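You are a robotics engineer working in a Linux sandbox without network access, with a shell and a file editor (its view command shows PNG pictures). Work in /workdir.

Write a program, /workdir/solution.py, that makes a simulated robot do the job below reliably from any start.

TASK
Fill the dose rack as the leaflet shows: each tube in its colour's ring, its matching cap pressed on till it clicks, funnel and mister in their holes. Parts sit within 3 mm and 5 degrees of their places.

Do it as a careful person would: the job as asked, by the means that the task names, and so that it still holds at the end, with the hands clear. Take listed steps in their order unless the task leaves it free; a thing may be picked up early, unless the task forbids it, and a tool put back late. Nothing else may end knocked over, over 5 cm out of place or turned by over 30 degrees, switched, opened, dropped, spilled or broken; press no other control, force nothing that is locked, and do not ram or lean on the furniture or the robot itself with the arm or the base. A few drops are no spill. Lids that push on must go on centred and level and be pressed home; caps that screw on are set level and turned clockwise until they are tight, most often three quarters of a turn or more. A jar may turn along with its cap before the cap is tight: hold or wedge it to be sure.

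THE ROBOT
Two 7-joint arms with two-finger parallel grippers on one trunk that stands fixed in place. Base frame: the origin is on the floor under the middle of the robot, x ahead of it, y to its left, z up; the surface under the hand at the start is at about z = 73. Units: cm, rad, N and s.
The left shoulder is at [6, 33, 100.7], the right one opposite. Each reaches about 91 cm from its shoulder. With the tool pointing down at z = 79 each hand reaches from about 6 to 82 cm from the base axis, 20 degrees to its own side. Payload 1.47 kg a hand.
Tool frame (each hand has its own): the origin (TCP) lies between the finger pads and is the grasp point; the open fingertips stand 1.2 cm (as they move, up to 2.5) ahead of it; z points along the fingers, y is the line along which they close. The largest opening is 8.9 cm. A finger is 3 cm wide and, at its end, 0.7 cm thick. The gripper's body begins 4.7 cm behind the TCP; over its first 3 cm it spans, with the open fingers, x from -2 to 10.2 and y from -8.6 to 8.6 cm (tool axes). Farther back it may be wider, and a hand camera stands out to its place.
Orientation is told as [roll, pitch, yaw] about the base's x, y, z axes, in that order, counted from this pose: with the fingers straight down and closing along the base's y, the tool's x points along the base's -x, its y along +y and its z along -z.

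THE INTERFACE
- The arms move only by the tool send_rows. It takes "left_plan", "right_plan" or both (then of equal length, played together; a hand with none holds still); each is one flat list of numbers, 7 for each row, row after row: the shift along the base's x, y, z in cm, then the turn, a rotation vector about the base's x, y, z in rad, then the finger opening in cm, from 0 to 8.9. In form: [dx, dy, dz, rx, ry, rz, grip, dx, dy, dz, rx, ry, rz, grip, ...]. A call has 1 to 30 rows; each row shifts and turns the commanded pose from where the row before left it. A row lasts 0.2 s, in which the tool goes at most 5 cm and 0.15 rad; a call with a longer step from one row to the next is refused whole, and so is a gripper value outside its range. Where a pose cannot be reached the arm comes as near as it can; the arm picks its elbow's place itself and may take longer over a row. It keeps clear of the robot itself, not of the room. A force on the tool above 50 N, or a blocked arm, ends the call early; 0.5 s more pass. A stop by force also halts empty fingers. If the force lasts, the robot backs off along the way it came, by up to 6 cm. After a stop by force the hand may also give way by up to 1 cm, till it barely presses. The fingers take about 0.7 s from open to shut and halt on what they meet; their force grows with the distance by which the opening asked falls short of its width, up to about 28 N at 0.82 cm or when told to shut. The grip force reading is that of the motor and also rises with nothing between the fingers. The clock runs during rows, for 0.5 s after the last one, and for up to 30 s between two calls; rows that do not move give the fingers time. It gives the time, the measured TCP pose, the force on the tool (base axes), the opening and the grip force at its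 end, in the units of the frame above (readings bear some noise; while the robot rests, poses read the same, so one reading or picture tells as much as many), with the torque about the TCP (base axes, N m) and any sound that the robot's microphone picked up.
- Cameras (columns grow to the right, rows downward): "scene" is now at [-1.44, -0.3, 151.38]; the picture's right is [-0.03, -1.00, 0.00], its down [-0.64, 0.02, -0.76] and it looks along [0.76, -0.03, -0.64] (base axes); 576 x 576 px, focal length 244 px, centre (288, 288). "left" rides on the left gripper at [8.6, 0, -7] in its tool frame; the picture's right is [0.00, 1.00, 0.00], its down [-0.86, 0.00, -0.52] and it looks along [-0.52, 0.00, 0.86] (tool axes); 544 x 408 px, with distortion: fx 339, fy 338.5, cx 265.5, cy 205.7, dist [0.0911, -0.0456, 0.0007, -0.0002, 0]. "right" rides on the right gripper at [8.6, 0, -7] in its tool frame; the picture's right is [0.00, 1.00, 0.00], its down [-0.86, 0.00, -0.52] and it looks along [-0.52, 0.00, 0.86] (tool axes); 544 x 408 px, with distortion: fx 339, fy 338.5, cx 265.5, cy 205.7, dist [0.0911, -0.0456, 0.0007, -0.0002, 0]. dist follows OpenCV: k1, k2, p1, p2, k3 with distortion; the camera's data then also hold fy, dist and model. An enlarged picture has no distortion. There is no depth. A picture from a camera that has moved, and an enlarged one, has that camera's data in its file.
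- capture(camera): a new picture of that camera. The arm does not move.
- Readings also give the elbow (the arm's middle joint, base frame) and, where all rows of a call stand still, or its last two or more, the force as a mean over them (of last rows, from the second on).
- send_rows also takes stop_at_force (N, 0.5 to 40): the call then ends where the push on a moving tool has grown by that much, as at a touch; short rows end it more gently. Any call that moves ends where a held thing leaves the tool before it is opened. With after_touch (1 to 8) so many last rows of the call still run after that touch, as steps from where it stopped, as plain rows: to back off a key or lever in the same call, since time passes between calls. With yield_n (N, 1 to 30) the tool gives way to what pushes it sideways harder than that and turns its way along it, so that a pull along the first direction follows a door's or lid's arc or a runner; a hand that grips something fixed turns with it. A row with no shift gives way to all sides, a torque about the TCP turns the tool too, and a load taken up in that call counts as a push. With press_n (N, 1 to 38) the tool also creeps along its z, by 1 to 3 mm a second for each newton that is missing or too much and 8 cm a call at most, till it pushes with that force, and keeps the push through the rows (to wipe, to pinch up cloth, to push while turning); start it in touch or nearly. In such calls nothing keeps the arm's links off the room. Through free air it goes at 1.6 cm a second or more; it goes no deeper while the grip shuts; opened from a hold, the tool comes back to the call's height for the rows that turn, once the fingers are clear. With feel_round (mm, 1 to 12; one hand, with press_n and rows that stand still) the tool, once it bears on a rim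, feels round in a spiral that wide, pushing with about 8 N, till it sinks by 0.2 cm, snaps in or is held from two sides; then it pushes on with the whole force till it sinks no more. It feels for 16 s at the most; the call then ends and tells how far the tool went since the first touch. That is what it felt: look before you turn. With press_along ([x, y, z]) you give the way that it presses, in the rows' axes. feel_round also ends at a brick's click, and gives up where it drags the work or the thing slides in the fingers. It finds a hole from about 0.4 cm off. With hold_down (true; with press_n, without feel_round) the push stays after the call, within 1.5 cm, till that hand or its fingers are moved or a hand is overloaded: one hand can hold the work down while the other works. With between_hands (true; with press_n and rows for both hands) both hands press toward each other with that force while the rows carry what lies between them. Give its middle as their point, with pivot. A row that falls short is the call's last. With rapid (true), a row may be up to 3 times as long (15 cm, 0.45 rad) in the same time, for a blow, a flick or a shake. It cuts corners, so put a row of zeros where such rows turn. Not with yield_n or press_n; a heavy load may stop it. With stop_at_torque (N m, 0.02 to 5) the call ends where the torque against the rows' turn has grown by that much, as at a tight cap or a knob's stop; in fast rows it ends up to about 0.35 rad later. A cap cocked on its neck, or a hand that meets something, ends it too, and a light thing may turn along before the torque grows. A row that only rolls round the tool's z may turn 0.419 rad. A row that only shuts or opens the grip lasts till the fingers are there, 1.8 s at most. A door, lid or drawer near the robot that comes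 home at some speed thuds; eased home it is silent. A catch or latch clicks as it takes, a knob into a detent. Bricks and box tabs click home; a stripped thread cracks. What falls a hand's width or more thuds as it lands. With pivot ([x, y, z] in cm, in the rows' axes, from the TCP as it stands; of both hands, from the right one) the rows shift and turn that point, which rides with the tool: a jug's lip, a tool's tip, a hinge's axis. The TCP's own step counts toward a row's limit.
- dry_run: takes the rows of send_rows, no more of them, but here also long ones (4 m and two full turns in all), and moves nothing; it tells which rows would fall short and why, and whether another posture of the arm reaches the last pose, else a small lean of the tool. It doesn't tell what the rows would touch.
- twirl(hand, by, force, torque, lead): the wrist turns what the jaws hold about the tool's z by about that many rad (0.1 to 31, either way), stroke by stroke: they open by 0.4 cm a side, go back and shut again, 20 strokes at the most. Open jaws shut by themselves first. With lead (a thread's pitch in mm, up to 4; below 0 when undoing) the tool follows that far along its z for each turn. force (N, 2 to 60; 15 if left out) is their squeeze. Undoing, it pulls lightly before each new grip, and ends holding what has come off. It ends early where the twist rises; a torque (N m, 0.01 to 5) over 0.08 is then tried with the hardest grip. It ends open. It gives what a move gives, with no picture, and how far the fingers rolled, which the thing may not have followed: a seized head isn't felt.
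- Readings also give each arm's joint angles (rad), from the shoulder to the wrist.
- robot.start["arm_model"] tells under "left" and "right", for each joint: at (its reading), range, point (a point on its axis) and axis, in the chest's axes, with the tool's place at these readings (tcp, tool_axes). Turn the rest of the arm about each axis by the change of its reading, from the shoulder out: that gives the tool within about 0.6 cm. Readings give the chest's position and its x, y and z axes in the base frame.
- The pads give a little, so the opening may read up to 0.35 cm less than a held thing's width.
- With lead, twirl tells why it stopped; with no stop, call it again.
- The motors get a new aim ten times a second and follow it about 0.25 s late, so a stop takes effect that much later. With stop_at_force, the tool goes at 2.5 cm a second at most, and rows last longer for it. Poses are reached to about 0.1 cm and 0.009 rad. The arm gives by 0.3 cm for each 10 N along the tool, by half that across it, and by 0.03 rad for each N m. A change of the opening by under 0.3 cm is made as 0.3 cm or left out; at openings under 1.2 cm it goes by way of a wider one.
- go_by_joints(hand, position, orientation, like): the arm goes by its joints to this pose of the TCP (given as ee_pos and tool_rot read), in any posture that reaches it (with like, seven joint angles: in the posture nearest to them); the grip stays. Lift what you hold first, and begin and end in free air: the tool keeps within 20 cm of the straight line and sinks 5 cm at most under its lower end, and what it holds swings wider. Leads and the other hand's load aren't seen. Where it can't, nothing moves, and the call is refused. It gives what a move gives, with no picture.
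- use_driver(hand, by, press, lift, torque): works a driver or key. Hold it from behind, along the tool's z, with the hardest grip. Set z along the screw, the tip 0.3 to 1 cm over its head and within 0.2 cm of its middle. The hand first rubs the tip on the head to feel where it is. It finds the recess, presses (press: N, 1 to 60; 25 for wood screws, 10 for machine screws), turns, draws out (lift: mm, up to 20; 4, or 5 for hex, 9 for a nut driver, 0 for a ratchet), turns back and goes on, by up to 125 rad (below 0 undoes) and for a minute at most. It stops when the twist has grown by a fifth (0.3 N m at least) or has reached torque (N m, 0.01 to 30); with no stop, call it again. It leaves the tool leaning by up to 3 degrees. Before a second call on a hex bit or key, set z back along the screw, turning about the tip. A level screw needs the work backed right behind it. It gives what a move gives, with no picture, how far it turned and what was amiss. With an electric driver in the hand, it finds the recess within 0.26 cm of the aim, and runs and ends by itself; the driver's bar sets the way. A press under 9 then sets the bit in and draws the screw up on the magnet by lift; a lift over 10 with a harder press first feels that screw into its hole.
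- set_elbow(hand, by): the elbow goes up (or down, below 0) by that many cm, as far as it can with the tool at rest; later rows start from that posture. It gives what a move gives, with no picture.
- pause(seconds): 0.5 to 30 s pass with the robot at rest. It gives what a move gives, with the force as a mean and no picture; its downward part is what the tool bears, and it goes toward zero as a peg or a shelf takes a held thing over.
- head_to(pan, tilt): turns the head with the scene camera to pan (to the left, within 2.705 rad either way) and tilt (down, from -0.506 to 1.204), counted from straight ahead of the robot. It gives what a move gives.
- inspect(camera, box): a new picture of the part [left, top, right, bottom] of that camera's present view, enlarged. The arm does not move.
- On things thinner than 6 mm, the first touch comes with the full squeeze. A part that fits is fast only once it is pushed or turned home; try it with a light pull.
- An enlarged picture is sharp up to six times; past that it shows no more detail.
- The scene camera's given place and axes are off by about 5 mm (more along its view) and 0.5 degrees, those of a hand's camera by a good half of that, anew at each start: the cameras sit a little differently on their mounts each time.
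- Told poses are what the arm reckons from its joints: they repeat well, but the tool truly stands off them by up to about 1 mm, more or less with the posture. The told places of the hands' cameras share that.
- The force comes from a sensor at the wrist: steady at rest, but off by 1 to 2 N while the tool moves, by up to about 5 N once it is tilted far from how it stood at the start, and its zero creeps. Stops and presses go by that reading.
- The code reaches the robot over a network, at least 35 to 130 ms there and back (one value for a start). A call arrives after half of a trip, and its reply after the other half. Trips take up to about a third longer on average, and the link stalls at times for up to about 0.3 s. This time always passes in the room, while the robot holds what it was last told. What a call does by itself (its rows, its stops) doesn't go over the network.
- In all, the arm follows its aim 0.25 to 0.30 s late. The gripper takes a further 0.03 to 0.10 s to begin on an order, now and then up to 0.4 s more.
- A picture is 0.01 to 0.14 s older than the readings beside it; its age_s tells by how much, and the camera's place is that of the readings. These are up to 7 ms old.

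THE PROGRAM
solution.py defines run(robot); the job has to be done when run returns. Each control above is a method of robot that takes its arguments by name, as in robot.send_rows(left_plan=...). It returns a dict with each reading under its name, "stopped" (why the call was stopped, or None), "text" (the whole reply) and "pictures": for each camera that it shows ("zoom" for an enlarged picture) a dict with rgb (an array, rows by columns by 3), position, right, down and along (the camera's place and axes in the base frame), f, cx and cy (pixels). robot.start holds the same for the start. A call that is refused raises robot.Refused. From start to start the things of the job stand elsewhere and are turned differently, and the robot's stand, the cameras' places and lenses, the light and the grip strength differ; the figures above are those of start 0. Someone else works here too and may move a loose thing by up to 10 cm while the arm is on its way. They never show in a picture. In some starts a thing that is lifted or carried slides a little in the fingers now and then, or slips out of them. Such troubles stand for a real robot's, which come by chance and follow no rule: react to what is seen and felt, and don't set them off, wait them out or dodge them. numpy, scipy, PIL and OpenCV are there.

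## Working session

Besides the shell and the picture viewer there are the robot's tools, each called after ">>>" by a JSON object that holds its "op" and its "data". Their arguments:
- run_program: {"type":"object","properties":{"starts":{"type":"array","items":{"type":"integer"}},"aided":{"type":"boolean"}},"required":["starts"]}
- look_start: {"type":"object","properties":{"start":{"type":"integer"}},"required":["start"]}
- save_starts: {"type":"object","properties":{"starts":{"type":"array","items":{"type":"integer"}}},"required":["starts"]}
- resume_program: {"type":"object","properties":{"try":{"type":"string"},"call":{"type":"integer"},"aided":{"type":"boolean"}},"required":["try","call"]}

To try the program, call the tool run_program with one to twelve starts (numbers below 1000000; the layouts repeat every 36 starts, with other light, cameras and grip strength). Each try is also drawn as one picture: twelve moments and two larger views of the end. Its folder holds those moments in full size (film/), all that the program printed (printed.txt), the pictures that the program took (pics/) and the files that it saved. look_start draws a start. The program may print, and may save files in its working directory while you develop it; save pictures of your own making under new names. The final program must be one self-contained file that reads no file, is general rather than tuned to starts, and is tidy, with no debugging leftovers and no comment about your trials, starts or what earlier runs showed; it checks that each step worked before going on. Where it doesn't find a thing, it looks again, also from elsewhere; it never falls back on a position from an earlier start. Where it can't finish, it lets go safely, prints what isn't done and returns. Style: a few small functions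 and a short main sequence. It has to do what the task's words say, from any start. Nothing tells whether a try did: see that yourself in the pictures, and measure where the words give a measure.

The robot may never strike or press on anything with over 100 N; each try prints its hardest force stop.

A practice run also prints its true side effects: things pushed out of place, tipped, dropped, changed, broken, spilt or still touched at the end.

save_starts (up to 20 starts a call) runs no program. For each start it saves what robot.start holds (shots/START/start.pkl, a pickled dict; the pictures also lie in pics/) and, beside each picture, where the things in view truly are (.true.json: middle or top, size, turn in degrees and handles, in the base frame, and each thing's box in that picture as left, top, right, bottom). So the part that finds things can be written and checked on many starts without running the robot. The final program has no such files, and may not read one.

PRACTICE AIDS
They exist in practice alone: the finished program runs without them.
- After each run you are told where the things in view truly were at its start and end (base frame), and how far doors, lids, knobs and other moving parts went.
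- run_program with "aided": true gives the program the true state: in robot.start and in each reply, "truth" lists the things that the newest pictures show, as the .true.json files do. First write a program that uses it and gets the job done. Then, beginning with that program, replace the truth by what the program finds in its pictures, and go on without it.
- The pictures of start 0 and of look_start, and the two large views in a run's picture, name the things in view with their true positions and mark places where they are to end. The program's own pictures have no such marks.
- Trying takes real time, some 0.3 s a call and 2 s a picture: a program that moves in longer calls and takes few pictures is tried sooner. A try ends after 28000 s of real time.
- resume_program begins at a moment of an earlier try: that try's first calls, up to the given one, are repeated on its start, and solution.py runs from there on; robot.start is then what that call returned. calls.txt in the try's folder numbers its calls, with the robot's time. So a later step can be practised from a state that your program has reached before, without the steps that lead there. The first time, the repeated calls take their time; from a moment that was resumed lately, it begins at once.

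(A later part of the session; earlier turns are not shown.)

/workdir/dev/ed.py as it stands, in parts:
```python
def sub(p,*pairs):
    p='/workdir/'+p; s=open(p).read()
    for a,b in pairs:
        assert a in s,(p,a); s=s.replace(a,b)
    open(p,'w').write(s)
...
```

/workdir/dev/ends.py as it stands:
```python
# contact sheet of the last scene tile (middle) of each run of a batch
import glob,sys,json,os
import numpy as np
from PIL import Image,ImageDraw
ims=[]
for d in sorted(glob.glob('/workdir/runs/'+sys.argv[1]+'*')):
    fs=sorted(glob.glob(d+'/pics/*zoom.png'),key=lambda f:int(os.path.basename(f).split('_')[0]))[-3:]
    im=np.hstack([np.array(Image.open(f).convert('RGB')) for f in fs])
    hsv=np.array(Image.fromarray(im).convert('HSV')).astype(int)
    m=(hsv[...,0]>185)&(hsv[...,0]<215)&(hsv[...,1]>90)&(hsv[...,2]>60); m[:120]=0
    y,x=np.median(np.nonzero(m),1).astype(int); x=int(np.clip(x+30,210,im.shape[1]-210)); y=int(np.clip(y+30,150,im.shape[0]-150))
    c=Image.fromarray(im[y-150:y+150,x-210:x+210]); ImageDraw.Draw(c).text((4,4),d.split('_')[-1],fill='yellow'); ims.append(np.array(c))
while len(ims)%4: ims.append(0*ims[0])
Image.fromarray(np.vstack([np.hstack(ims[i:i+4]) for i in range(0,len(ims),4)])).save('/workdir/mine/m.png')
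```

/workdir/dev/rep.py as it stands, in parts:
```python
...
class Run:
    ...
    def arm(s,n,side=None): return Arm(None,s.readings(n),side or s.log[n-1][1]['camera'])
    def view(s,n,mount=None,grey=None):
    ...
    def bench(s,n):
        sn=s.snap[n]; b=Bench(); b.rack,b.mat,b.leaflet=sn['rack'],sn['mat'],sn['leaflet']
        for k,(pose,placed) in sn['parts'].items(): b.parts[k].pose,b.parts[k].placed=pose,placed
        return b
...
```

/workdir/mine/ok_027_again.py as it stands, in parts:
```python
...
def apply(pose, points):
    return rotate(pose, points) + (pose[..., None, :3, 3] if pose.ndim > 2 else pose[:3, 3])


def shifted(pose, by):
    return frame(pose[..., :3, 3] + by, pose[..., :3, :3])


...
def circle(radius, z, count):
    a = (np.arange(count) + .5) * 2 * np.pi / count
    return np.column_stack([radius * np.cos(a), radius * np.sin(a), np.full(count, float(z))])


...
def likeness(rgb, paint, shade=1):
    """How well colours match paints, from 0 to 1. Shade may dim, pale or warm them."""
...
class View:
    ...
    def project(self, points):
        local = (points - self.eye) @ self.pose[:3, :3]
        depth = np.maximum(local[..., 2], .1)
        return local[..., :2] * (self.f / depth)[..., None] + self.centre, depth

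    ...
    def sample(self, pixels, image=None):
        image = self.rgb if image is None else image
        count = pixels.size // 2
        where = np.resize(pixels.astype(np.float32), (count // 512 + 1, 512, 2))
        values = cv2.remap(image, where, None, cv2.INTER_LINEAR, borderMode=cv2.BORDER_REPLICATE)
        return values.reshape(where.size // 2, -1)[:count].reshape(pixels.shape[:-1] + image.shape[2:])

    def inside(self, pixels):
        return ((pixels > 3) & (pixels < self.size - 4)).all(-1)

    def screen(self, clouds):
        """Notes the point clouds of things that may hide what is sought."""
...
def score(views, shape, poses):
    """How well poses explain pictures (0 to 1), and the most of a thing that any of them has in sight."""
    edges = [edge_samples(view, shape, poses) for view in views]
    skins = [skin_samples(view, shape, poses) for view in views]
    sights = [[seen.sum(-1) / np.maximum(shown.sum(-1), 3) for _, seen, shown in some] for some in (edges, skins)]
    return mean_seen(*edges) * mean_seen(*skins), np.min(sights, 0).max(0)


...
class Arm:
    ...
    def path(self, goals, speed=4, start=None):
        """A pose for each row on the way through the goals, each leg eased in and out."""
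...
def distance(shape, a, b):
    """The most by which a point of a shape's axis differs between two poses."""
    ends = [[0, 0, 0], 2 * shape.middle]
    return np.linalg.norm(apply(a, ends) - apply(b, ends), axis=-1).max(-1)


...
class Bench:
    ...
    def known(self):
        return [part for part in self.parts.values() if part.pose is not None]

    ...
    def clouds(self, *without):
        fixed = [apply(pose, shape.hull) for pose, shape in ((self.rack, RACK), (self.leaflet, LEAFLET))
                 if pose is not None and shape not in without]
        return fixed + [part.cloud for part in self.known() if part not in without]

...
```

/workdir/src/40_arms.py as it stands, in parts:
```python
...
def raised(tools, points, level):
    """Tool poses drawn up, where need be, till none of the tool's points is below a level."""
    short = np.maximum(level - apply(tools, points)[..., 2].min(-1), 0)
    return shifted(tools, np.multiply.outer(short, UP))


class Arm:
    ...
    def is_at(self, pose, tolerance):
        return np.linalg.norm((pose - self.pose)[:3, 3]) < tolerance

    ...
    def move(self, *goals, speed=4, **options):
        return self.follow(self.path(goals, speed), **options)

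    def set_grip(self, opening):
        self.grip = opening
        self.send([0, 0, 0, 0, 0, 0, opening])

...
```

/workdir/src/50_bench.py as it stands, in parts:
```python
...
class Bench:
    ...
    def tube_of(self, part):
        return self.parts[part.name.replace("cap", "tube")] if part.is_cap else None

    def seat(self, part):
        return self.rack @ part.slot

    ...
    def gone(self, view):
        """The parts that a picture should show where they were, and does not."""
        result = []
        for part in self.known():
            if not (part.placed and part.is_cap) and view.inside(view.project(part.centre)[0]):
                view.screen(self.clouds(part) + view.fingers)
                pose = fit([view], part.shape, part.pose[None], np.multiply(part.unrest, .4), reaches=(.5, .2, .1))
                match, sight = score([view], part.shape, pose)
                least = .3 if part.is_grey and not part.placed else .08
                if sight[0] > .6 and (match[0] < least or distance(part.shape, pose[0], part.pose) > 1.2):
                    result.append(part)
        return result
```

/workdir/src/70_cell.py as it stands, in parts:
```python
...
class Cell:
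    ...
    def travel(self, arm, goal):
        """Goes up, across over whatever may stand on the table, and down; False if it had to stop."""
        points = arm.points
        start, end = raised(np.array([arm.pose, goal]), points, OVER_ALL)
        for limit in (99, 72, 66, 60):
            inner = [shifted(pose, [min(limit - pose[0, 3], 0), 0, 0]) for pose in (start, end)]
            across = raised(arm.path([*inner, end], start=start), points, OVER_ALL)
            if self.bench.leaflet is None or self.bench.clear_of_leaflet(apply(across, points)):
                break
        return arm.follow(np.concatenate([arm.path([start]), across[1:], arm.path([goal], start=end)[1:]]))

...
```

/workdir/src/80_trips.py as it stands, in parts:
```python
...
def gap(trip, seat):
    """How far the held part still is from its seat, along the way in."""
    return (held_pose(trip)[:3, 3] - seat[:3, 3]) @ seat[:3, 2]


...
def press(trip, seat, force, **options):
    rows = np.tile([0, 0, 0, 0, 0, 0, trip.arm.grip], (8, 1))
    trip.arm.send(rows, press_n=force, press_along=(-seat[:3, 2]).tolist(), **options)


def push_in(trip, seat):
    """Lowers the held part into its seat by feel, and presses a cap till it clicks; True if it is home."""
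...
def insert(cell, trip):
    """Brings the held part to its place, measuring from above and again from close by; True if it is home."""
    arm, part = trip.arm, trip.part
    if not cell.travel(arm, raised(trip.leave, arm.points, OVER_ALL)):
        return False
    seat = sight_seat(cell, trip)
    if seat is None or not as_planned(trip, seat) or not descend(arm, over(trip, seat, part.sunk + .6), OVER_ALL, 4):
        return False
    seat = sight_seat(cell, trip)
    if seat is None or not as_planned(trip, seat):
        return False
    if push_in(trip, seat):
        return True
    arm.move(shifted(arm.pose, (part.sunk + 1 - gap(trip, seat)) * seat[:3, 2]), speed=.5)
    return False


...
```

```bash
cd /workdir && cat > /tmp/c.py <<'E'
exec(open('/workdir/dev/rep.py').read())
import sys
res=[]
for d in sorted(sum((glob.glob('/workdir/runs/'+p+'*') for p in sys.argv[2:]),[])):
    R=Run(os.path.basename(d))
    ns=[n for n in sorted(R.snap) if R.snap[n]['camera']=='scene']
    for n in ns[3::2] if '1028' not in d else ns[3:]:
        b=R.bench(n)
        caps=[p for p in b.known() if p.placed and p.is_cap]
        if not caps: continue
        v=R.view(n)
        for part in caps:
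            v.screen(b.clouds(part)+v.fingers)
            pose=fit([v],part.shape,part.pose[None],[.1,.1,.1,.01,.01,.01],reaches=(.5,.2,.1))
            m,s=score([v],part.shape,pose)
            pose2=fit([v],part.shape,part.pose[None],np.multiply(part.unrest,.4),reaches=(.5,.2,.1))
            m2,s2=score([v],part.shape,pose2)
            top=apply(part.pose,np.vstack([circle(r,2.03,12) for r in (.8,1.3)]))
            px,dd=v.project(top); lk=likeness(v.sample(px),PAINTS[part.paint]).mean()
            res.append((d[-4:],n,part.name,m[0],s[0],m2[0],s2[0],distance(part.shape,pose2[0],part.pose),lk))
pickle.dump(res,open(sys.argv[1],'wb'))
E
(python /tmp/c.py /tmp/c1.pkl 026 & python /tmp/c.py /tmp/c2.pkl 027; wait)
cat > /tmp/d.py <<'E'
import pickle,numpy as np
np.set_printoptions(precision=2,suppress=True,linewidth=200)
res=pickle.load(open('/tmp/c1.pkl','rb'))+pickle.load(open('/tmp/c2.pkl','rb'))
off=[r for r in res if r[0]=='1028' and r[1]>190 and r[2]=='purple cap']; on=[r for r in res if r not in off]
print('off');print(np.array([r[3:] for r in off]))
for c in sorted({r[2] for r in on}):
    a=np.array([r[3:] for r in on if r[2]==c]); print(c,len(a),'min',a.min(0),'p5',np.percentile(a,5,axis=0),'max',a.max(0))
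E
python /tmp/d.py
```

```text
off
[[0.   1.   0.   1.   0.25 0.06]
 [0.   1.   0.   1.   0.3  0.03]
 [0.   1.   0.01 1.   0.5  0.04]
 [0.   1.   0.02 1.   0.58 0.05]
 [0.   1.   0.02 1.   0.63 0.06]
 [0.   1.   0.   1.   0.26 0.03]
 [0.   1.   0.01 1.   0.42 0.04]
 [0.   1.   0.01 1.   0.38 0.  ]
 [0.   1.   0.01 1.   0.44 0.02]
 [0.   1.   0.01 1.   0.52 0.02]
 [0.   1.   0.01 1.   0.66 0.03]
 [0.   1.   0.01 0.94 0.58 0.02]
 [0.   1.   0.01 1.   0.49 0.03]
 [0.   1.   0.01 1.   0.53 0.01]
 [0.   1.   0.01 0.94 0.62 0.03]
 [0.   1.   0.01 1.   0.44 0.02]
 [0.   1.   0.01 0.96 0.52 0.02]
 [0.   1.   0.01 1.   0.5  0.03]
 [0.   1.   0.01 1.   0.39 0.03]
 [0.   1.   0.01 1.   0.42 0.01]]
blue cap 94 min [0.7  1.   0.7  1.   0.06 1.  ] p5 [0.71 1.   0.71 1.   0.09 1.  ] max [0.8  1.   0.81 1.   0.21 1.  ]
green cap 200 min [0.69 0.9  0.69 0.94 0.05 1.  ] p5 [0.72 0.94 0.73 0.94 0.06 1.  ] max [0.84 1.   0.84 1.   0.26 1.  ]
orange cap 222 min [0.66 1.   0.68 1.   0.03 0.95] p5 [0.71 1.   0.71 1.   0.06 0.98] max [0.81 1.   0.81 1.   0.23 1.  ]
pink cap 109 min [0.73 1.   0.74 1.   0.05 1.  ] p5 [0.76 1.   0.77 1.   0.07 1.  ] max [0.85 1.   0.85 1.   0.24 1.  ]
purple cap 195 min [0.65 0.92 0.66 0.92 0.04 1.  ] p5 [0.69 1.   0.69 1.   0.07 1.  ] max [0.79 1.   0.79 1.   0.23 1.  ]
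red cap 68 min [0.71 0.88 0.72 0.9  0.05 1.  ] p5 [0.73 0.96 0.73 0.96 0.07 1.  ] max [0.81 1.   0.81 1.   0.26 1.  ]
white cap 243 min [0.81 0.96 0.81 1.   0.04 1.  ] p5 [0.84 1.   0.84 1.   0.05 1.  ] max [0.93 1.   0.94 1.   0.23 1.  ]
yellow cap 83 min [0.74 0.98 0.74 1.   0.03 1.  ] p5 [0.75 0.98 0.75 1.   0.05 1.  ] max [0.82 1.   0.84 1.   0.26 1.  ]
```

```bash
cd /workdir && cat > /tmp/e.py <<'E'
exec(open('/workdir/dev/ed.py').read())
sub('src/50_bench.py',
('''        """The parts that a picture should show where they were, and does not."""
        result = []
        for part in self.known():
            if not (part.placed and part.is_cap) and view.inside(view.project(part.centre)[0]):
''','''        """The parts that a picture should show where they were, and does not; the head checks the clicked caps."""
        result = []
        for part in self.known():
            clicked = part.placed and part.is_cap
            if (view.camera == "scene" or not clicked) and view.inside(view.project(part.centre)[0]):
'''),
("least = .3 if part.is_grey and not part.placed else .08","least = .3 if clicked or part.is_grey and not part.placed else .08"))
sub('src/70_cell.py',
('''        points = arm.points
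        start, end = raised(np.array([arm.pose, goal]), points, OVER_ALL)
''','''        points = arm.points
        if not arm.rise(OVER_ALL):
            return False
        start, end = raised(np.array([arm.pose, goal]), points, OVER_ALL)
'''))
sub('src/40_arms.py',
('''    def set_grip(self, opening):
''','''    def rise(self, level):
        """Goes straight up till the gripper and its load are seen to be over a level; False if it had to stop."""
        for _ in range(3):
            top = raised(self.pose, self.points, level)
            if not (self.is_at(top, .4) or self.move(top, speed=3)):
                return False
        return True

    def set_grip(self, opening):
'''))
sub('src/80_trips.py',
('''    if push_in(trip, seat):
        return True
    arm.move(shifted(arm.pose, (part.sunk + 1 - gap(trip, seat)) * seat[:3, 2]), speed=.5)
    return False
''','''    home = push_in(trip, seat)
    if arm.force @ seat[:3, 2] > 7:
        press(trip, seat, 3)    # eases off, or the hand would spring forward once it lets go
    if not home:
        arm.move(shifted(arm.pose, (part.sunk + 1 - gap(trip, seat)) * seat[:3, 2]), speed=.5)
    return home
'''))
E
python /tmp/e.py && dev/build.sh && cat > /tmp/c.py <<'E'
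exec(open('/workdir/dev/rep.py').read())
import sys
res=[]
for d in sorted(sum((glob.glob('/workdir/runs/'+p+'*') for p in sys.argv[2:]),[])):
    R=Run(os.path.basename(d))
    ns=[n for n in sorted(R.snap) if R.snap[n]['camera']=='scene']
    for n in ns[3:]:
        b=R.bench(n)
        caps=[p for p in b.parts.values() if p.is_cap and not p.placed and b.tube_of(p).placed]
        if not caps: continue
        v=R.view(n)
        for part in caps:
            v.screen(b.clouds(part)+v.fingers); P=b.seat(part)
            pose2=fit([v],part.shape,P[None],np.multiply(part.unrest,.4),reaches=(.5,.2,.1))
            m2,s2=score([v],part.shape,pose2)
            res.append((d[-4:],n,part.name,m2[0],s2[0],distance(part.shape,pose2[0],P)))
pickle.dump(res,open(sys.argv[1],'wb'))
E
(python /tmp/c.py /tmp/c1.pkl 026 & python /tmp/c.py /tmp/c2.pkl 027; wait)
cat > /tmp/d.py <<'E'
import pickle,numpy as np
np.set_printoptions(precision=2,suppress=True,linewidth=200)
on=pickle.load(open('/tmp/c1.pkl','rb'))+pickle.load(open('/tmp/c2.pkl','rb'))
for c in sorted({r[2] for r in on}):
    a=np.array([r[3:] for r in on if r[2]==c]); print(c,len(a),'min',a.min(0),'p95',np.percentile(a,95,axis=0),'max',a.max(0))
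E
python /tmp/d.py; python dev/ends.py 026
```

```text
1750 solution.py
blue cap 123 min [0.   1.   0.03] p95 [0.06 1.   0.71] max [0.07 1.   0.75]
green cap 132 min [0.   0.84 0.16] p95 [0.05 1.   0.92] max [0.07 1.   1.  ]
orange cap 137 min [0.   0.84 0.05] p95 [0.03 1.   0.93] max [0.04 1.   0.97]
pink cap 125 min [0.01 1.   0.04] p95 [0.05 1.   0.59] max [0.06 1.   0.66]
purple cap 132 min [0.   0.88 0.09] p95 [0.02 1.   0.6 ] max [0.02 1.   0.68]
red cap 123 min [0.01 1.   0.05] p95 [0.06 1.   0.73] max [0.12 1.   1.2 ]
white cap 116 min [0.   1.   0.23] p95 [0.03 1.   0.65] max [0.04 1.   0.83]
yellow cap 123 min [0.   0.86 0.17] p95 [0.06 1.   0.93] max [0.14 1.   1.28]
```

View /workdir/mine/m.png

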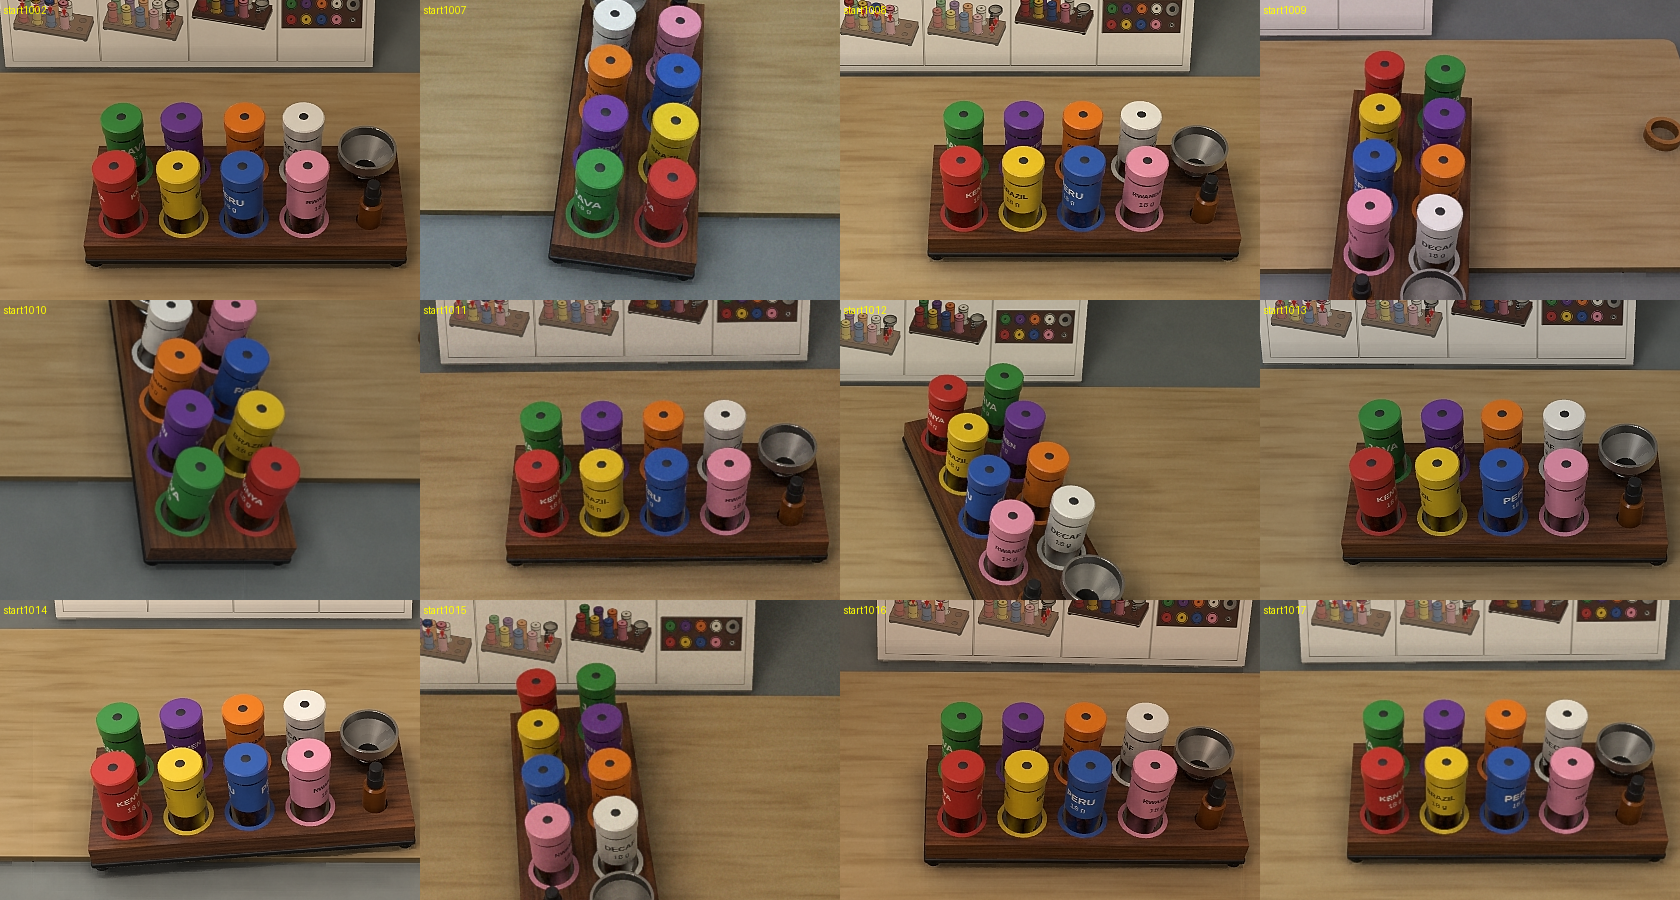

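>>> {"op": "run_program", "data": {"starts": [1028,1030,1031,1032,1033,1034,1035,1036,1037,1038,1039,1040]}}

```text
start 1028: the program ran to its end; ended at 1041 s after 545 calls; force stops 0; side effects: none; picture: runs/031_start1028/film.png
truly, at the start (base frame, cm): walnut dose rack middle [56.5, 2.5, 75.7], turned -90.0 degrees; red dose tube middle [82.4, -15.5, 74.8], turned 0.0 degrees; yellow dose tube middle [65.8, 23.4, 78.2], turned -109.0 degrees; blue dose tube middle [82.1, -22.3, 74.8], turned 0.0 degrees; pink dose tube middle [70.3, 10.5, 78.2], turned -114.0 degrees; green dose tube middle [73.0, 28.2, 78.2], turned 58.0 degrees; purple dose tube middle [70.2, -13.3, 78.2], turned -148.0 degrees; orange dose tube middle [67.4, -20.5, 78.2], turned 59.0 degrees; white dose tube middle [70.2, 37.2, 78.2], turned -177.0 degrees; bean funnel middle [64.3, -38.8, 76.8], turned -165.0 degrees; bean mister middle [80.8, 34.0, 74.1], turned -90.0 degrees; red tube cap middle [48.8, 41.7, 75.0], turned -167.0 degrees; yellow tube cap middle [42.1, -27.9, 74.0], turned -88.0 degrees; blue tube cap middle [40.5, 19.8, 74.0], turned 147.0 degrees; pink tube cap middle [56.9, -25.3, 75.0], turned 66.0 degrees; green tube cap middle [48.5, -36.5, 75.0], turned 67.0 degrees
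truly, at the end (base frame, cm): walnut dose rack middle [56.5, 2.5, 75.7], turned -90.0 degrees; red dose tube middle [53.6, 14.1, 79.5], turned 15.0 degrees; yellow dose tube middle [53.5, 8.4, 79.5], turned 115.0 degrees; blue dose tube middle [53.7, 2.7, 79.5], turned -45.0 degrees; pink dose tube middle [53.6, -3.0, 79.5], turned -26.0 degrees; green dose tube middle [59.5, 14.1, 79.5], turned -36.0 degrees; purple dose tube middle [59.5, 8.4, 79.5], turned -135.0 degrees; orange dose tube middle [59.6, 2.6, 79.5], turned -89.0 degrees; white dose tube middle [59.5, -3.0, 79.5], turned 132.0 degrees; bean funnel middle [59.4, -9.1, 78.1], turned 91.0 degrees; bean mister middle [53.4, -9.2, 79.1], turned 116.0 degrees; red tube cap middle [53.6, 14.1, 84.0], turned -87.0 degrees; yellow tube cap middle [53.5, 8.4, 84.0], turned 6.0 degrees; blue tube cap middle [53.7, 2.7, 84.0], turned 72.0 degrees; pink tube cap middle [53.6, -3.0, 84.0], turned 44.0 degrees; green tube cap middle [59.5, 14.1, 84.0], turned -109.0 degrees
The rack is filled.

start 1030: the program ran to its end; ended at 865 s after 463 calls; force stops 0; side effects: none; picture: runs/031_start1030/film.png
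truly, at the start (base frame, cm): walnut dose rack middle [53.2, 13.9, 75.3], turned 2.0 degrees; red dose tube middle [74.2, -10.6, 78.2], turned -21.0 degrees; yellow dose tube middle [74.0, 15.0, 78.2], turned 100.0 degrees; blue dose tube middle [67.0, -10.0, 78.2], turned 165.0 degrees; pink dose tube middle [73.6, 21.5, 78.2], turned -18.0 degrees; green dose tube middle [67.9, 34.2, 78.2], turned 59.0 degrees; purple dose tube middle [66.2, -4.1, 78.2], turned -80.0 degrees; orange dose tube middle [62.6, -20.0, 78.2], turned 124.0 degrees; white dose tube middle [65.4, 53.4, 77.2], turned 162.0 degrees; bean funnel middle [68.1, -30.5, 76.8], turned 1.0 degrees; bean mister middle [62.5, 36.0, 77.8], turned -35.0 degrees; red tube cap middle [43.0, 43.9, 74.0], turned -147.0 degrees; yellow tube cap middle [42.4, -19.1, 74.0], turned 61.0 degrees; blue tube cap middle [43.7, 33.7, 74.5], turned -86.0 degrees; pink tube cap middle [56.7, -21.5, 75.0], turned -90.0 degrees; green tube cap middle [56.7, -14.0, 75.0], turned -90.0 degrees
truly, at the end (base frame, cm): walnut dose rack middle [53.3, 13.9, 75.3], turned 2.0 degrees; red dose tube middle [41.8, 10.5, 78.7], turned 112.0 degrees; yellow dose tube middle [47.3, 10.7, 78.9], turned 163.0 degrees; blue dose tube middle [53.2, 11.0, 79.1], turned 160.0 degrees; pink dose tube middle [58.7, 11.1, 79.2], turned -73.0 degrees; green dose tube middle [41.4, 16.6, 78.7], turned -81.0 degrees; purple dose tube middle [47.1, 16.8, 78.9], turned -139.0 degrees; orange dose tube middle [52.9, 16.9, 79.1], turned 179.0 degrees; white dose tube middle [58.6, 17.1, 79.2], turned -162.0 degrees; bean funnel middle [64.8, 17.0, 78.1], turned 128.0 degrees; bean mister middle [64.9, 11.1, 79.0], turned -110.0 degrees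; red tube cap middle [41.6, 10.5, 83.2], turned -177.0 degrees; yellow tube cap middle [47.2, 10.7, 83.4], turned 16.0 degrees; blue tube cap middle [53.0, 11.0, 83.6], turned 45.0 degrees; pink tube cap middle [58.6, 11.1, 83.7], turned 82.0 degrees; green tube cap middle [41.3, 16.6, 83.2], turned -64.0 degrees
The rack is filled.

start 1031: the program ran to its end; ended at 801 s after 444 calls; force stops 0; side effects: none; picture: runs/031_start1031/film.png
truly, at the start (base frame, cm): walnut dose rack middle [56.5, 2.5, 75.7], turned -90.0 degrees; red dose tube middle [66.6, -25.3, 78.2], turned -88.0 degrees; yellow dose tube middle [71.5, 12.1, 78.2], turned -17.0 degrees; blue dose tube middle [65.9, -18.1, 78.2], turned 134.0 degrees; pink dose tube middle [72.4, 25.3, 78.2], turned -153.0 degrees; green dose tube middle [63.3, 48.2, 77.2], turned 67.0 degrees; purple dose tube middle [74.1, -24.1, 78.2], turned -54.0 degrees; orange dose tube middle [71.2, -9.8, 78.2], turned 41.0 degrees; white dose tube middle [66.7, 34.5, 78.2], turned 34.0 degrees; bean funnel middle [64.0, -37.6, 76.8], turned 157.0 degrees; bean mister middle [78.3, 33.4, 76.8], turned 48.0 degrees; red tube cap middle [45.1, 17.0, 75.0], turned -140.0 degrees; yellow tube cap middle [49.2, -19.0, 75.0], turned -90.0 degrees; blue tube cap middle [43.3, 32.4, 74.4], turned -122.0 degrees; pink tube cap middle [48.2, -36.3, 75.0], turned -9.0 degrees; green tube cap middle [56.2, -36.0, 75.0], turned 89.0 degrees
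truly, at the end (base frame, cm): walnut dose rack middle [56.5, 2.5, 75.7], turned -90.0 degrees; red dose tube middle [53.5, 14.1, 79.5], turned 1.0 degrees; yellow dose tube middle [53.6, 8.3, 79.5], turned 79.0 degrees; blue dose tube middle [53.5, 2.7, 79.5], turned 128.0 degrees; pink dose tube middle [53.7, -2.9, 79.5], turned -134.0 degrees; green dose tube middle [59.7, 14.1, 79.5], turned -1.0 degrees; purple dose tube middle [59.6, 8.3, 79.5], turned -13.0 degrees; orange dose tube middle [59.6, 2.6, 79.5], turned 141.0 degrees; white dose tube middle [59.6, -3.1, 79.5], turned 86.0 degrees; bean funnel middle [59.3, -9.2, 78.1], turned 46.0 degrees; bean mister middle [53.3, -9.1, 79.1], turned 143.0 degrees; red tube cap middle [53.5, 14.1, 84.0], turned -114.0 degrees; yellow tube cap middle [53.6, 8.3, 84.0], turned 113.0 degrees; blue tube cap middle [53.5, 2.7, 84.0], turned 110.0 degrees; pink tube cap middle [53.7, -2.9, 84.0], turned -44.0 degrees; green tube cap middle [59.7, 14.1, 84.0], turned -11.0 degrees
The rack is filled.

start 1032: the program ran to its end; ended at 725 s after 422 calls; force stops 0; side effects: none; picture: runs/031_start1032/film.png
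truly, at the start (base frame, cm): walnut dose rack middle [47.0, -23.4, 75.3], turned -3.0 degrees; red dose tube middle [66.9, -39.8, 78.2], turned -99.0 degrees; yellow dose tube middle [67.5, -2.0, 78.2], turned 179.0 degrees; blue dose tube middle [72.5, -41.5, 78.2], turned -90.0 degrees; pink dose tube middle [72.6, -10.1, 78.2], turned -58.0 degrees; green dose tube middle [70.2, 18.3, 78.2], turned 5.0 degrees; purple dose tube middle [75.1, -30.7, 78.2], turned 46.0 degrees; orange dose tube middle [68.7, -22.8, 78.2], turned -37.0 degrees; white dose tube middle [81.2, 19.8, 77.2], turned -70.0 degrees; bean funnel middle [59.1, -53.3, 76.8], turned 139.0 degrees; bean mister middle [63.8, 21.4, 77.8], turned -164.0 degrees; red tube cap middle [55.1, 28.9, 75.0], turned 100.0 degrees; yellow tube cap middle [41.7, -36.2, 74.0], turned -118.0 degrees; blue tube cap middle [42.2, 5.9, 74.0], turned 16.0 degrees; pink tube cap middle [43.4, -42.5, 74.1], turned 72.0 degrees; green tube cap middle [51.6, -35.7, 75.0], turned 57.0 degrees
truly, at the end (base frame, cm): walnut dose rack middle [47.0, -23.4, 75.3], turned -3.0 degrees; red dose tube middle [35.1, -25.6, 78.6], turned -143.0 degrees; yellow dose tube middle [40.8, -26.0, 78.8], turned -118.0 degrees; blue dose tube middle [46.4, -26.3, 79.0], turned -93.0 degrees; pink dose tube middle [52.2, -26.7, 79.2], turned 34.0 degrees; green dose tube middle [35.3, -19.8, 78.6], turned 56.0 degrees; purple dose tube middle [41.1, -20.1, 78.8], turned 166.0 degrees; orange dose tube middle [46.8, -20.3, 79.0], turned 76.0 degrees; white dose tube middle [52.5, -20.7, 79.2], turned -131.0 degrees; bean funnel middle [58.7, -21.2, 78.1], turned 125.0 degrees; bean mister middle [58.3, -27.3, 79.0], turned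 -77.0 degrees; red tube cap middle [34.9, -25.6, 83.1], turned 140.0 degrees; yellow tube cap middle [40.6, -26.0, 83.3], turned -63.0 degrees; blue tube cap middle [46.3, -26.3, 83.5], turned 65.0 degrees; pink tube cap middle [52.0, -26.7, 83.7], turned 121.0 degrees; green tube cap middle [35.2, -19.8, 83.1], turned 50.0 degrees
The rack is filled.

start 1033: the program ran to its end; ended at 905 s after 490 calls; force stops 0; side effects: none; picture: runs/031_start1033/film.png
truly, at the start (base frame, cm): walnut dose rack middle [56.5, 2.5, 75.7], turned -90.0 degrees; red dose tube middle [67.2, -11.2, 78.2], turned 46.0 degrees; yellow dose tube middle [67.4, 17.1, 78.2], turned -97.0 degrees; blue dose tube middle [82.0, -13.4, 74.8], turned 95.0 degrees; pink dose tube middle [68.7, 8.9, 78.2], turned 71.0 degrees; green dose tube middle [66.9, 40.4, 78.2], turned -54.0 degrees; purple dose tube middle [57.5, -26.4, 78.2], turned -45.0 degrees; orange dose tube middle [74.0, -11.1, 78.2], turned 57.0 degrees; white dose tube middle [67.6, 29.0, 78.2], turned 136.0 degrees; bean funnel middle [70.7, -32.4, 76.8], turned -91.0 degrees; bean mister middle [65.7, 34.8, 77.8], turned -124.0 degrees; red tube cap middle [56.7, 24.0, 75.0], turned -90.0 degrees; yellow tube cap middle [50.4, -33.1, 75.0], turned 147.0 degrees; blue tube cap middle [49.7, 39.1, 75.0], turned 73.0 degrees; pink tube cap middle [41.1, -18.4, 74.0], turned -109.0 degrees; green tube cap middle [49.5, -19.9, 75.0], turned -93.0 degrees
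truly, at the end (base frame, cm): walnut dose rack middle [56.5, 2.5, 75.7], turned -90.0 degrees; red dose tube middle [53.4, 14.1, 79.5], turned -47.0 degrees; yellow dose tube middle [53.5, 8.4, 79.5], turned -166.0 degrees; blue dose tube middle [53.6, 2.7, 79.5], turned -112.0 degrees; pink dose tube middle [53.5, -3.0, 79.5], turned -22.0 degrees; green dose tube middle [59.5, 14.0, 79.5], turned -161.0 degrees; purple dose tube middle [59.6, 8.4, 79.5], turned -63.0 degrees; orange dose tube middle [59.5, 2.7, 79.5], turned 146.0 degrees; white dose tube middle [59.5, -3.0, 79.5], turned 3.0 degrees; bean funnel middle [59.5, -9.0, 78.1], turned 123.0 degrees; bean mister middle [53.3, -9.1, 79.1], turned 119.0 degrees; red tube cap middle [53.4, 14.1, 84.0], turned 173.0 degrees; yellow tube cap middle [53.5, 8.4, 84.0], turned -111.0 degrees; blue tube cap middle [53.6, 2.7, 84.0], turned 110.0 degrees; pink tube cap middle [53.5, -3.0, 84.0], turned -140.0 degrees; green tube cap middle [59.5, 14.0, 84.0], turned 178.0 degrees
The rack is filled.

start 1034: the program ran to its end; ended at 1024 s after 553 calls; force stops 0; side effects: none; picture: runs/031_start1034/film.png
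truly, at the start (base frame, cm): walnut dose rack middle [56.5, 2.5, 75.7], turned -90.0 degrees; red dose tube middle [62.4, -24.8, 78.2], turned 24.0 degrees; yellow dose tube middle [69.0, 15.2, 78.2], turned 4.0 degrees; blue dose tube middle [72.9, -16.4, 78.2], turned 92.0 degrees; pink dose tube middle [73.8, -0.2, 78.2], turned 56.0 degrees; green dose tube middle [69.5, 37.6, 78.2], turned 130.0 degrees; purple dose tube middle [71.9, -7.8, 78.2], turned 173.0 degrees; orange dose tube middle [61.9, -17.2, 78.2], turned 102.0 degrees; white dose tube middle [61.0, 28.1, 78.2], turned 75.0 degrees; bean funnel middle [59.4, -44.0, 75.1], turned -39.0 degrees; bean mister middle [79.0, 33.3, 76.8], turned -147.0 degrees; red tube cap middle [42.6, 34.9, 74.0], turned -66.0 degrees; yellow tube cap middle [53.3, -32.4, 75.0], turned -115.0 degrees; blue tube cap middle [51.8, 25.5, 75.0], turned -159.0 degrees; pink tube cap middle [55.6, -23.6, 75.0], turned 17.0 degrees; green tube cap middle [40.2, -22.9, 74.0], turned -117.0 degrees
truly, at the end (base frame, cm): walnut dose rack middle [56.5, 2.5, 75.7], turned -90.0 degrees; red dose tube middle [53.6, 14.0, 79.5], turned 149.0 degrees; yellow dose tube middle [53.6, 8.5, 79.5], turned -80.0 degrees; blue dose tube middle [53.6, 2.7, 79.5], turned 65.0 degrees; pink dose tube middle [53.6, -2.9, 79.5], turned -33.0 degrees; green dose tube middle [59.6, 14.0, 79.5], turned -62.0 degrees; purple dose tube middle [59.6, 8.3, 79.5], turned -140.0 degrees; orange dose tube middle [59.5, 2.7, 79.5], turned -142.0 degrees; white dose tube middle [59.6, -3.0, 79.5], turned -27.0 degrees; bean funnel middle [59.4, -9.2, 78.1], turned 163.0 degrees; bean mister middle [53.3, -9.1, 79.1], turned -64.0 degrees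; red tube cap middle [53.6, 14.0, 84.0], turned 30.0 degrees; yellow tube cap middle [53.6, 8.5, 84.0], turned -40.0 degrees; blue tube cap middle [53.6, 2.7, 84.0], turned 30.0 degrees; pink tube cap middle [53.6, -2.9, 84.0], turned 53.0 degrees; green tube cap middle [59.6, 14.0, 84.0], turned 141.0 degrees
The rack is filled.

start 1035: the program ran to its end; ended at 954 s after 519 calls; force stops 0; side effects: none; picture: runs/031_start1035/film.png
truly, at the start (base frame, cm): walnut dose rack middle [56.7, 0.3, 75.7], turned -48.0 degrees; red dose tube middle [64.4, -21.1, 78.2], turned -89.0 degrees; yellow dose tube middle [73.5, 20.9, 78.2], turned -124.0 degrees; blue dose tube middle [74.0, -25.1, 78.2], turned -124.0 degrees; pink dose tube middle [78.3, 13.8, 78.2], turned 21.0 degrees; green dose tube middle [87.5, 36.2, 74.8], turned -87.0 degrees; purple dose tube middle [78.3, -8.9, 78.2], turned 16.0 degrees; orange dose tube middle [75.7, -16.9, 78.2], turned -3.0 degrees; white dose tube middle [72.0, 40.1, 78.2], turned -15.0 degrees; bean funnel middle [74.2, -42.4, 75.1], turned 23.0 degrees; bean mister middle [77.2, 43.8, 77.8], turned -177.0 degrees; red tube cap middle [54.4, 20.8, 75.0], turned 118.0 degrees; yellow tube cap middle [56.7, -35.1, 75.0], turned -85.0 degrees; blue tube cap middle [55.0, 43.6, 75.0], turned 147.0 degrees; pink tube cap middle [47.6, -31.4, 74.0], turned -77.0 degrees; green tube cap middle [55.9, -26.7, 75.0], turned -145.0 degrees
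truly, at the end (base frame, cm): walnut dose rack middle [56.8, 0.3, 75.7], turned -48.0 degrees; red dose tube middle [46.7, 7.0, 79.5], turned -47.0 degrees; yellow dose tube middle [50.5, 2.7, 79.5], turned -81.0 degrees; blue dose tube middle [54.4, -1.4, 79.5], turned -160.0 degrees; pink dose tube middle [58.3, -5.8, 79.5], turned 120.0 degrees; green dose tube middle [51.3, 11.0, 79.5], turned -108.0 degrees; purple dose tube middle [55.1, 6.8, 79.5], turned -64.0 degrees; orange dose tube middle [58.9, 2.4, 79.5], turned 90.0 degrees; white dose tube middle [62.7, -1.8, 79.5], turned -82.0 degrees; bean funnel middle [66.5, -6.6, 78.1], turned -177.0 degrees; bean mister middle [62.0, -10.4, 79.1], turned 124.0 degrees; red tube cap middle [46.7, 7.0, 84.0], turned 21.0 degrees; yellow tube cap middle [50.5, 2.7, 84.0], turned 57.0 degrees; blue tube cap middle [54.4, -1.4, 84.0], turned 29.0 degrees; pink tube cap middle [58.3, -5.8, 84.0], turned -166.0 degrees; green tube cap middle [51.3, 11.0, 84.0], turned -7.0 degrees
The rack is filled.

start 1036: the program ran to its end; ended at 987 s after 536 calls; force stops 0; side effects: none; picture: runs/031_start1036/film.png
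truly, at the start (base frame, cm): walnut dose rack middle [59.5, 0.8, 75.7], turned -83.0 degrees; red dose tube middle [70.4, -19.8, 78.2], turned -9.0 degrees; yellow dose tube middle [66.6, 29.9, 78.2], turned -147.0 degrees; blue dose tube middle [88.0, -19.7, 74.8], turned 92.0 degrees; pink dose tube middle [72.8, 6.1, 78.2], turned 176.0 degrees; green dose tube middle [66.2, 39.2, 78.2], turned 155.0 degrees; purple dose tube middle [87.3, -12.2, 74.8], turned -88.0 degrees; orange dose tube middle [72.8, -4.2, 78.2], turned -156.0 degrees; white dose tube middle [75.2, 46.6, 78.2], turned 118.0 degrees; bean funnel middle [69.4, -33.6, 76.8], turned 155.0 degrees; bean mister middle [68.9, 54.1, 74.1], turned -3.0 degrees; red tube cap middle [55.1, 28.8, 75.0], turned 79.0 degrees; yellow tube cap middle [48.0, -26.9, 74.0], turned -79.0 degrees; blue tube cap middle [53.9, 39.4, 75.0], turned -6.0 degrees; pink tube cap middle [58.6, -20.7, 75.0], turned 161.0 degrees; green tube cap middle [48.0, -20.3, 74.0], turned 105.0 degrees
truly, at the end (base frame, cm): walnut dose rack middle [59.5, 0.8, 75.7], turned -83.0 degrees; red dose tube middle [55.2, 11.9, 79.5], turned -42.0 degrees; yellow dose tube middle [55.9, 6.3, 79.5], turned -114.0 degrees; blue dose tube middle [56.6, 0.6, 79.5], turned 105.0 degrees; pink dose tube middle [57.2, -5.0, 79.5], turned -125.0 degrees; green dose tube middle [61.1, 12.6, 79.5], turned -176.0 degrees; orange dose tube middle [62.5, 1.4, 79.5], turned -92.0 degrees; white dose tube middle [63.3, -4.2, 79.5], turned 38.0 degrees; bean funnel middle [63.8, -10.5, 78.1], turned 27.0 degrees; bean mister middle [57.8, -11.1, 79.1], turned -8.0 degrees; red tube cap middle [55.2, 11.9, 84.0], turned -99.0 degrees; yellow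 tube cap middle [55.9, 6.3, 84.0], turned -139.0 degrees; blue tube cap middle [56.6, 0.6, 84.0], turned -107.0 degrees; pink tube cap middle [57.2, -5.0, 84.0], turned 151.0 degrees; green tube cap middle [61.1, 12.6, 84.0], turned -7.0 degrees; purple tube cap middle [61.8, 7.0, 84.0], turned 71.0 degrees
The rack is filled.

start 1037: the program ran to its end; ended at 802 s after 451 calls; force stops 0; side effects: none; picture: runs/031_start1037/film.png
truly, at the start (base frame, cm): walnut dose rack middle [61.5, -12.5, 75.7], turned -90.0 degrees; red dose tube middle [76.2, -34.7, 78.2], turned -120.0 degrees; yellow dose tube middle [77.5, -14.6, 78.2], turned 108.0 degrees; blue dose tube middle [77.5, -41.5, 78.2], turned -90.0 degrees; pink dose tube middle [77.6, 7.7, 78.2], turned -43.0 degrees; green dose tube middle [69.4, 28.2, 78.2], turned 18.0 degrees; purple dose tube middle [67.5, -33.6, 78.2], turned -163.0 degrees; orange dose tube middle [74.1, -25.5, 78.2], turned -75.0 degrees; white dose tube middle [73.3, 16.3, 78.2], turned -82.0 degrees; bean funnel middle [71.1, -53.3, 76.8], turned -124.0 degrees; bean mister middle [79.4, 25.0, 77.8], turned -99.0 degrees; red tube cap middle [59.1, 27.0, 75.0], turned -111.0 degrees; yellow tube cap middle [48.6, -42.1, 74.5], turned 23.0 degrees; blue tube cap middle [45.8, 11.8, 74.0], turned 126.0 degrees; pink tube cap middle [47.6, -33.9, 74.0], turned -58.0 degrees; green tube cap middle [48.7, -48.4, 74.5], turned 63.0 degrees
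truly, at the end (base frame, cm): walnut dose rack middle [61.5, -12.5, 75.7], turned -90.0 degrees; red dose tube middle [58.6, -0.9, 79.5], turned -56.0 degrees; yellow dose tube middle [58.5, -6.4, 79.5], turned -1.0 degrees; blue dose tube middle [58.5, -12.2, 79.5], turned -130.0 degrees; pink dose tube middle [58.6, -17.9, 79.5], turned 18.0 degrees; green dose tube middle [64.5, -0.9, 79.5], turned -135.0 degrees; purple dose tube middle [64.4, -6.5, 79.5], turned 63.0 degrees; orange dose tube middle [64.6, -12.2, 79.5], turned -5.0 degrees; white dose tube middle [64.6, -17.9, 79.5], turned -141.0 degrees; bean funnel middle [64.5, -24.0, 78.1], turned 89.0 degrees; bean mister middle [58.3, -24.1, 79.1], turned -41.0 degrees; red tube cap middle [58.6, -0.9, 84.0], turned 164.0 degrees; yellow tube cap middle [58.5, -6.4, 84.0], turned 173.0 degrees; blue tube cap middle [58.5, -12.2, 84.0], turned 162.0 degrees; pink tube cap middle [58.6, -17.9, 84.0], turned -22.0 degrees; green tube cap middle [64.5, -0.9, 84.0], turned 7.0 degrees
The rack is filled.

start 1038: the program ran to its end; ended at 739 s after 429 calls; force stops 0; side effects: none; picture: runs/031_start1038/film.png
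truly, at the start (base frame, cm): walnut dose rack middle [56.5, 2.5, 75.7], turned -90.0 degrees; red dose tube middle [69.2, -13.5, 78.2], turned 72.0 degrees; yellow dose tube middle [70.4, 26.3, 78.2], turned 83.0 degrees; blue dose tube middle [59.8, -23.5, 78.2], turned 17.0 degrees; pink dose tube middle [71.0, 13.4, 78.2], turned 50.0 degrees; green dose tube middle [64.6, 51.0, 74.8], turned 3.0 degrees; purple dose tube middle [67.1, -25.2, 78.2], turned 151.0 degrees; orange dose tube middle [74.8, -20.0, 78.2], turned -89.0 degrees; white dose tube middle [71.6, 43.8, 78.2], turned -48.0 degrees; bean funnel middle [59.6, -38.3, 76.8], turned -41.0 degrees; bean mister middle [67.8, 32.4, 77.8], turned 7.0 degrees; red tube cap middle [47.8, 36.9, 75.0], turned 4.0 degrees; yellow tube cap middle [53.0, -18.5, 75.0], turned 52.0 degrees; blue tube cap middle [40.1, 34.2, 74.0], turned 89.0 degrees; pink tube cap middle [41.4, -31.7, 74.0], turned 113.0 degrees; green tube cap middle [41.0, -18.8, 74.0], turned -147.0 degrees
truly, at the end (base frame, cm): walnut dose rack middle [56.5, 2.5, 75.7], turned -90.0 degrees; red dose tube middle [53.5, 14.0, 79.5], turned 115.0 degrees; yellow dose tube middle [53.6, 8.5, 79.5], turned -139.0 degrees; blue dose tube middle [53.4, 2.7, 79.5], turned 16.0 degrees; pink dose tube middle [53.5, -3.0, 79.5], turned 92.0 degrees; green dose tube middle [59.6, 14.1, 79.5], turned 128.0 degrees; purple dose tube middle [59.6, 8.4, 79.5], turned 113.0 degrees; orange dose tube middle [59.5, 2.8, 79.5], turned -36.0 degrees; white dose tube middle [59.6, -3.0, 79.5], turned -9.0 degrees; bean funnel middle [59.4, -9.2, 78.1], turned -142.0 degrees; bean mister middle [53.2, -9.2, 79.1], turned -158.0 degrees; red tube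 cap middle [53.5, 14.0, 84.0], turned -128.0 degrees; yellow tube cap middle [53.6, 8.5, 84.0], turned 106.0 degrees; blue tube cap middle [53.4, 2.7, 84.0], turned 76.0 degrees; pink tube cap middle [53.5, -3.0, 84.0], turned -171.0 degrees; green tube cap middle [59.6, 14.1, 84.0], turned 73.0 degrees
The rack is filled.

start 1039: the program ran to its end; ended at 937 s after 498 calls; force stops 0; side effects: none; picture: runs/031_start1039/film.png
truly, at the start (base frame, cm): walnut dose rack middle [60.9, -3.7, 75.3], turned 2.0 degrees; red dose tube middle [84.3, -18.2, 78.2], turned 40.0 degrees; yellow dose tube middle [80.2, 0.4, 78.2], turned 137.0 degrees; blue dose tube middle [68.6, -15.5, 78.2], turned 110.0 degrees; pink dose tube middle [85.1, -7.1, 78.2], turned -86.0 degrees; green dose tube middle [74.0, 41.0, 74.8], turned -2.0 degrees; purple dose tube middle [73.2, -23.3, 78.2], turned 12.0 degrees; orange dose tube middle [71.9, -33.2, 78.2], turned -157.0 degrees; white dose tube middle [72.5, 25.2, 78.2], turned 141.0 degrees; bean funnel middle [69.6, -54.3, 75.1], turned 142.0 degrees; bean mister middle [86.8, 24.2, 77.8], turned 64.0 degrees; red tube cap middle [52.7, 13.4, 74.0], turned -20.0 degrees; yellow tube cap middle [63.9, -46.2, 75.0], turned 132.0 degrees; blue tube cap middle [62.6, 34.2, 75.0], turned 124.0 degrees; pink tube cap middle [50.5, -38.4, 74.0], turned -152.0 degrees; green tube cap middle [65.3, -34.3, 75.0], turned 11.0 degrees
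truly, at the end (base frame, cm): walnut dose rack middle [61.0, -3.7, 75.3], turned 2.0 degrees; red dose tube middle [49.4, -7.1, 78.6], turned -162.0 degrees; yellow dose tube middle [55.1, -6.8, 78.8], turned -119.0 degrees; blue dose tube middle [60.7, -6.7, 79.0], turned -8.0 degrees; pink dose tube middle [66.4, -6.5, 79.2], turned -51.0 degrees; green dose tube middle [49.0, -1.2, 78.6], turned -1.0 degrees; purple dose tube middle [54.8, -1.0, 78.8], turned -121.0 degrees; orange dose tube middle [60.6, -0.8, 79.0], turned -73.0 degrees; white dose tube middle [66.2, -0.6, 79.2], turned -158.0 degrees; bean funnel middle [72.4, -0.4, 78.1], turned -97.0 degrees; bean mister middle [72.4, -6.5, 79.0], turned -155.0 degrees; red tube cap middle [49.2, -7.1, 83.1], turned -56.0 degrees; yellow tube cap middle [54.9, -6.8, 83.3], turned 143.0 degrees; blue tube cap middle [60.5, -6.7, 83.5], turned 44.0 degrees; pink tube cap middle [66.2, -6.5, 83.7], turned -53.0 degrees; green tube cap middle [48.9, -1.2, 83.1], turned 69.0 degrees
The rack is filled.

start 1040: the program ran to its end; ended at 714 s after 416 calls; force stops 0; side effects: none; picture: runs/031_start1040/film.png
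truly, at the start (base frame, cm): walnut dose rack middle [61.5, -2.5, 75.7], turned -90.0 degrees; red dose tube middle [64.1, -23.0, 78.2], turned -39.0 degrees; yellow dose tube middle [65.4, 18.0, 78.2], turned 158.0 degrees; blue dose tube middle [81.4, -27.7, 78.2], turned -165.0 degrees; pink dose tube middle [75.1, 5.2, 78.2], turned -42.0 degrees; green dose tube middle [81.2, 29.9, 78.2], turned 86.0 degrees; purple dose tube middle [73.3, -13.2, 78.2], turned -54.0 degrees; orange dose tube middle [72.6, -28.9, 78.2], turned -40.0 degrees; white dose tube middle [72.4, 28.6, 78.2], turned 136.0 degrees; bean funnel middle [75.7, -39.3, 76.8], turned -100.0 degrees; bean mister middle [73.1, 38.7, 77.8], turned -31.0 degrees; red tube cap middle [46.1, 31.1, 74.0], turned 58.0 degrees; yellow tube cap middle [44.4, -32.4, 74.0], turned -178.0 degrees; blue tube cap middle [61.1, 23.8, 75.0], turned 99.0 degrees; pink tube cap middle [61.7, -36.0, 75.0], turned 73.0 degrees; green tube cap middle [50.5, -22.6, 75.0], turned 84.0 degrees
truly, at the end (base frame, cm): walnut dose rack middle [61.5, -2.5, 75.7], turned -90.0 degrees; red dose tube middle [58.6, 9.1, 79.5], turned -50.0 degrees; yellow dose tube middle [58.6, 3.5, 79.5], turned 60.0 degrees; blue dose tube middle [58.6, -2.4, 79.5], turned -173.0 degrees; pink dose tube middle [58.6, -8.0, 79.5], turned -11.0 degrees; green dose tube middle [64.6, 9.1, 79.5], turned 54.0 degrees; purple dose tube middle [64.6, 3.4, 79.5], turned -1.0 degrees; white dose tube middle [64.6, -7.9, 79.5], turned 57.0 degrees; bean funnel middle [64.3, -14.1, 78.1], turned 33.0 degrees; bean mister middle [58.4, -14.1, 79.1], turned -56.0 degrees; red tube cap middle [58.6, 9.1, 84.0], turned 117.0 degrees; yellow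 tube cap middle [58.6, 3.5, 84.0], turned -45.0 degrees; blue tube cap middle [58.6, -2.4, 84.0], turned -55.0 degrees; pink tube cap middle [58.6, -8.0, 84.0], turned 144.0 degrees; green tube cap middle [64.6, 9.1, 84.0], turned 162.0 degrees; purple tube cap middle [64.6, 3.4, 84.0], turned -24.0 degrees
The rack is filled.
```

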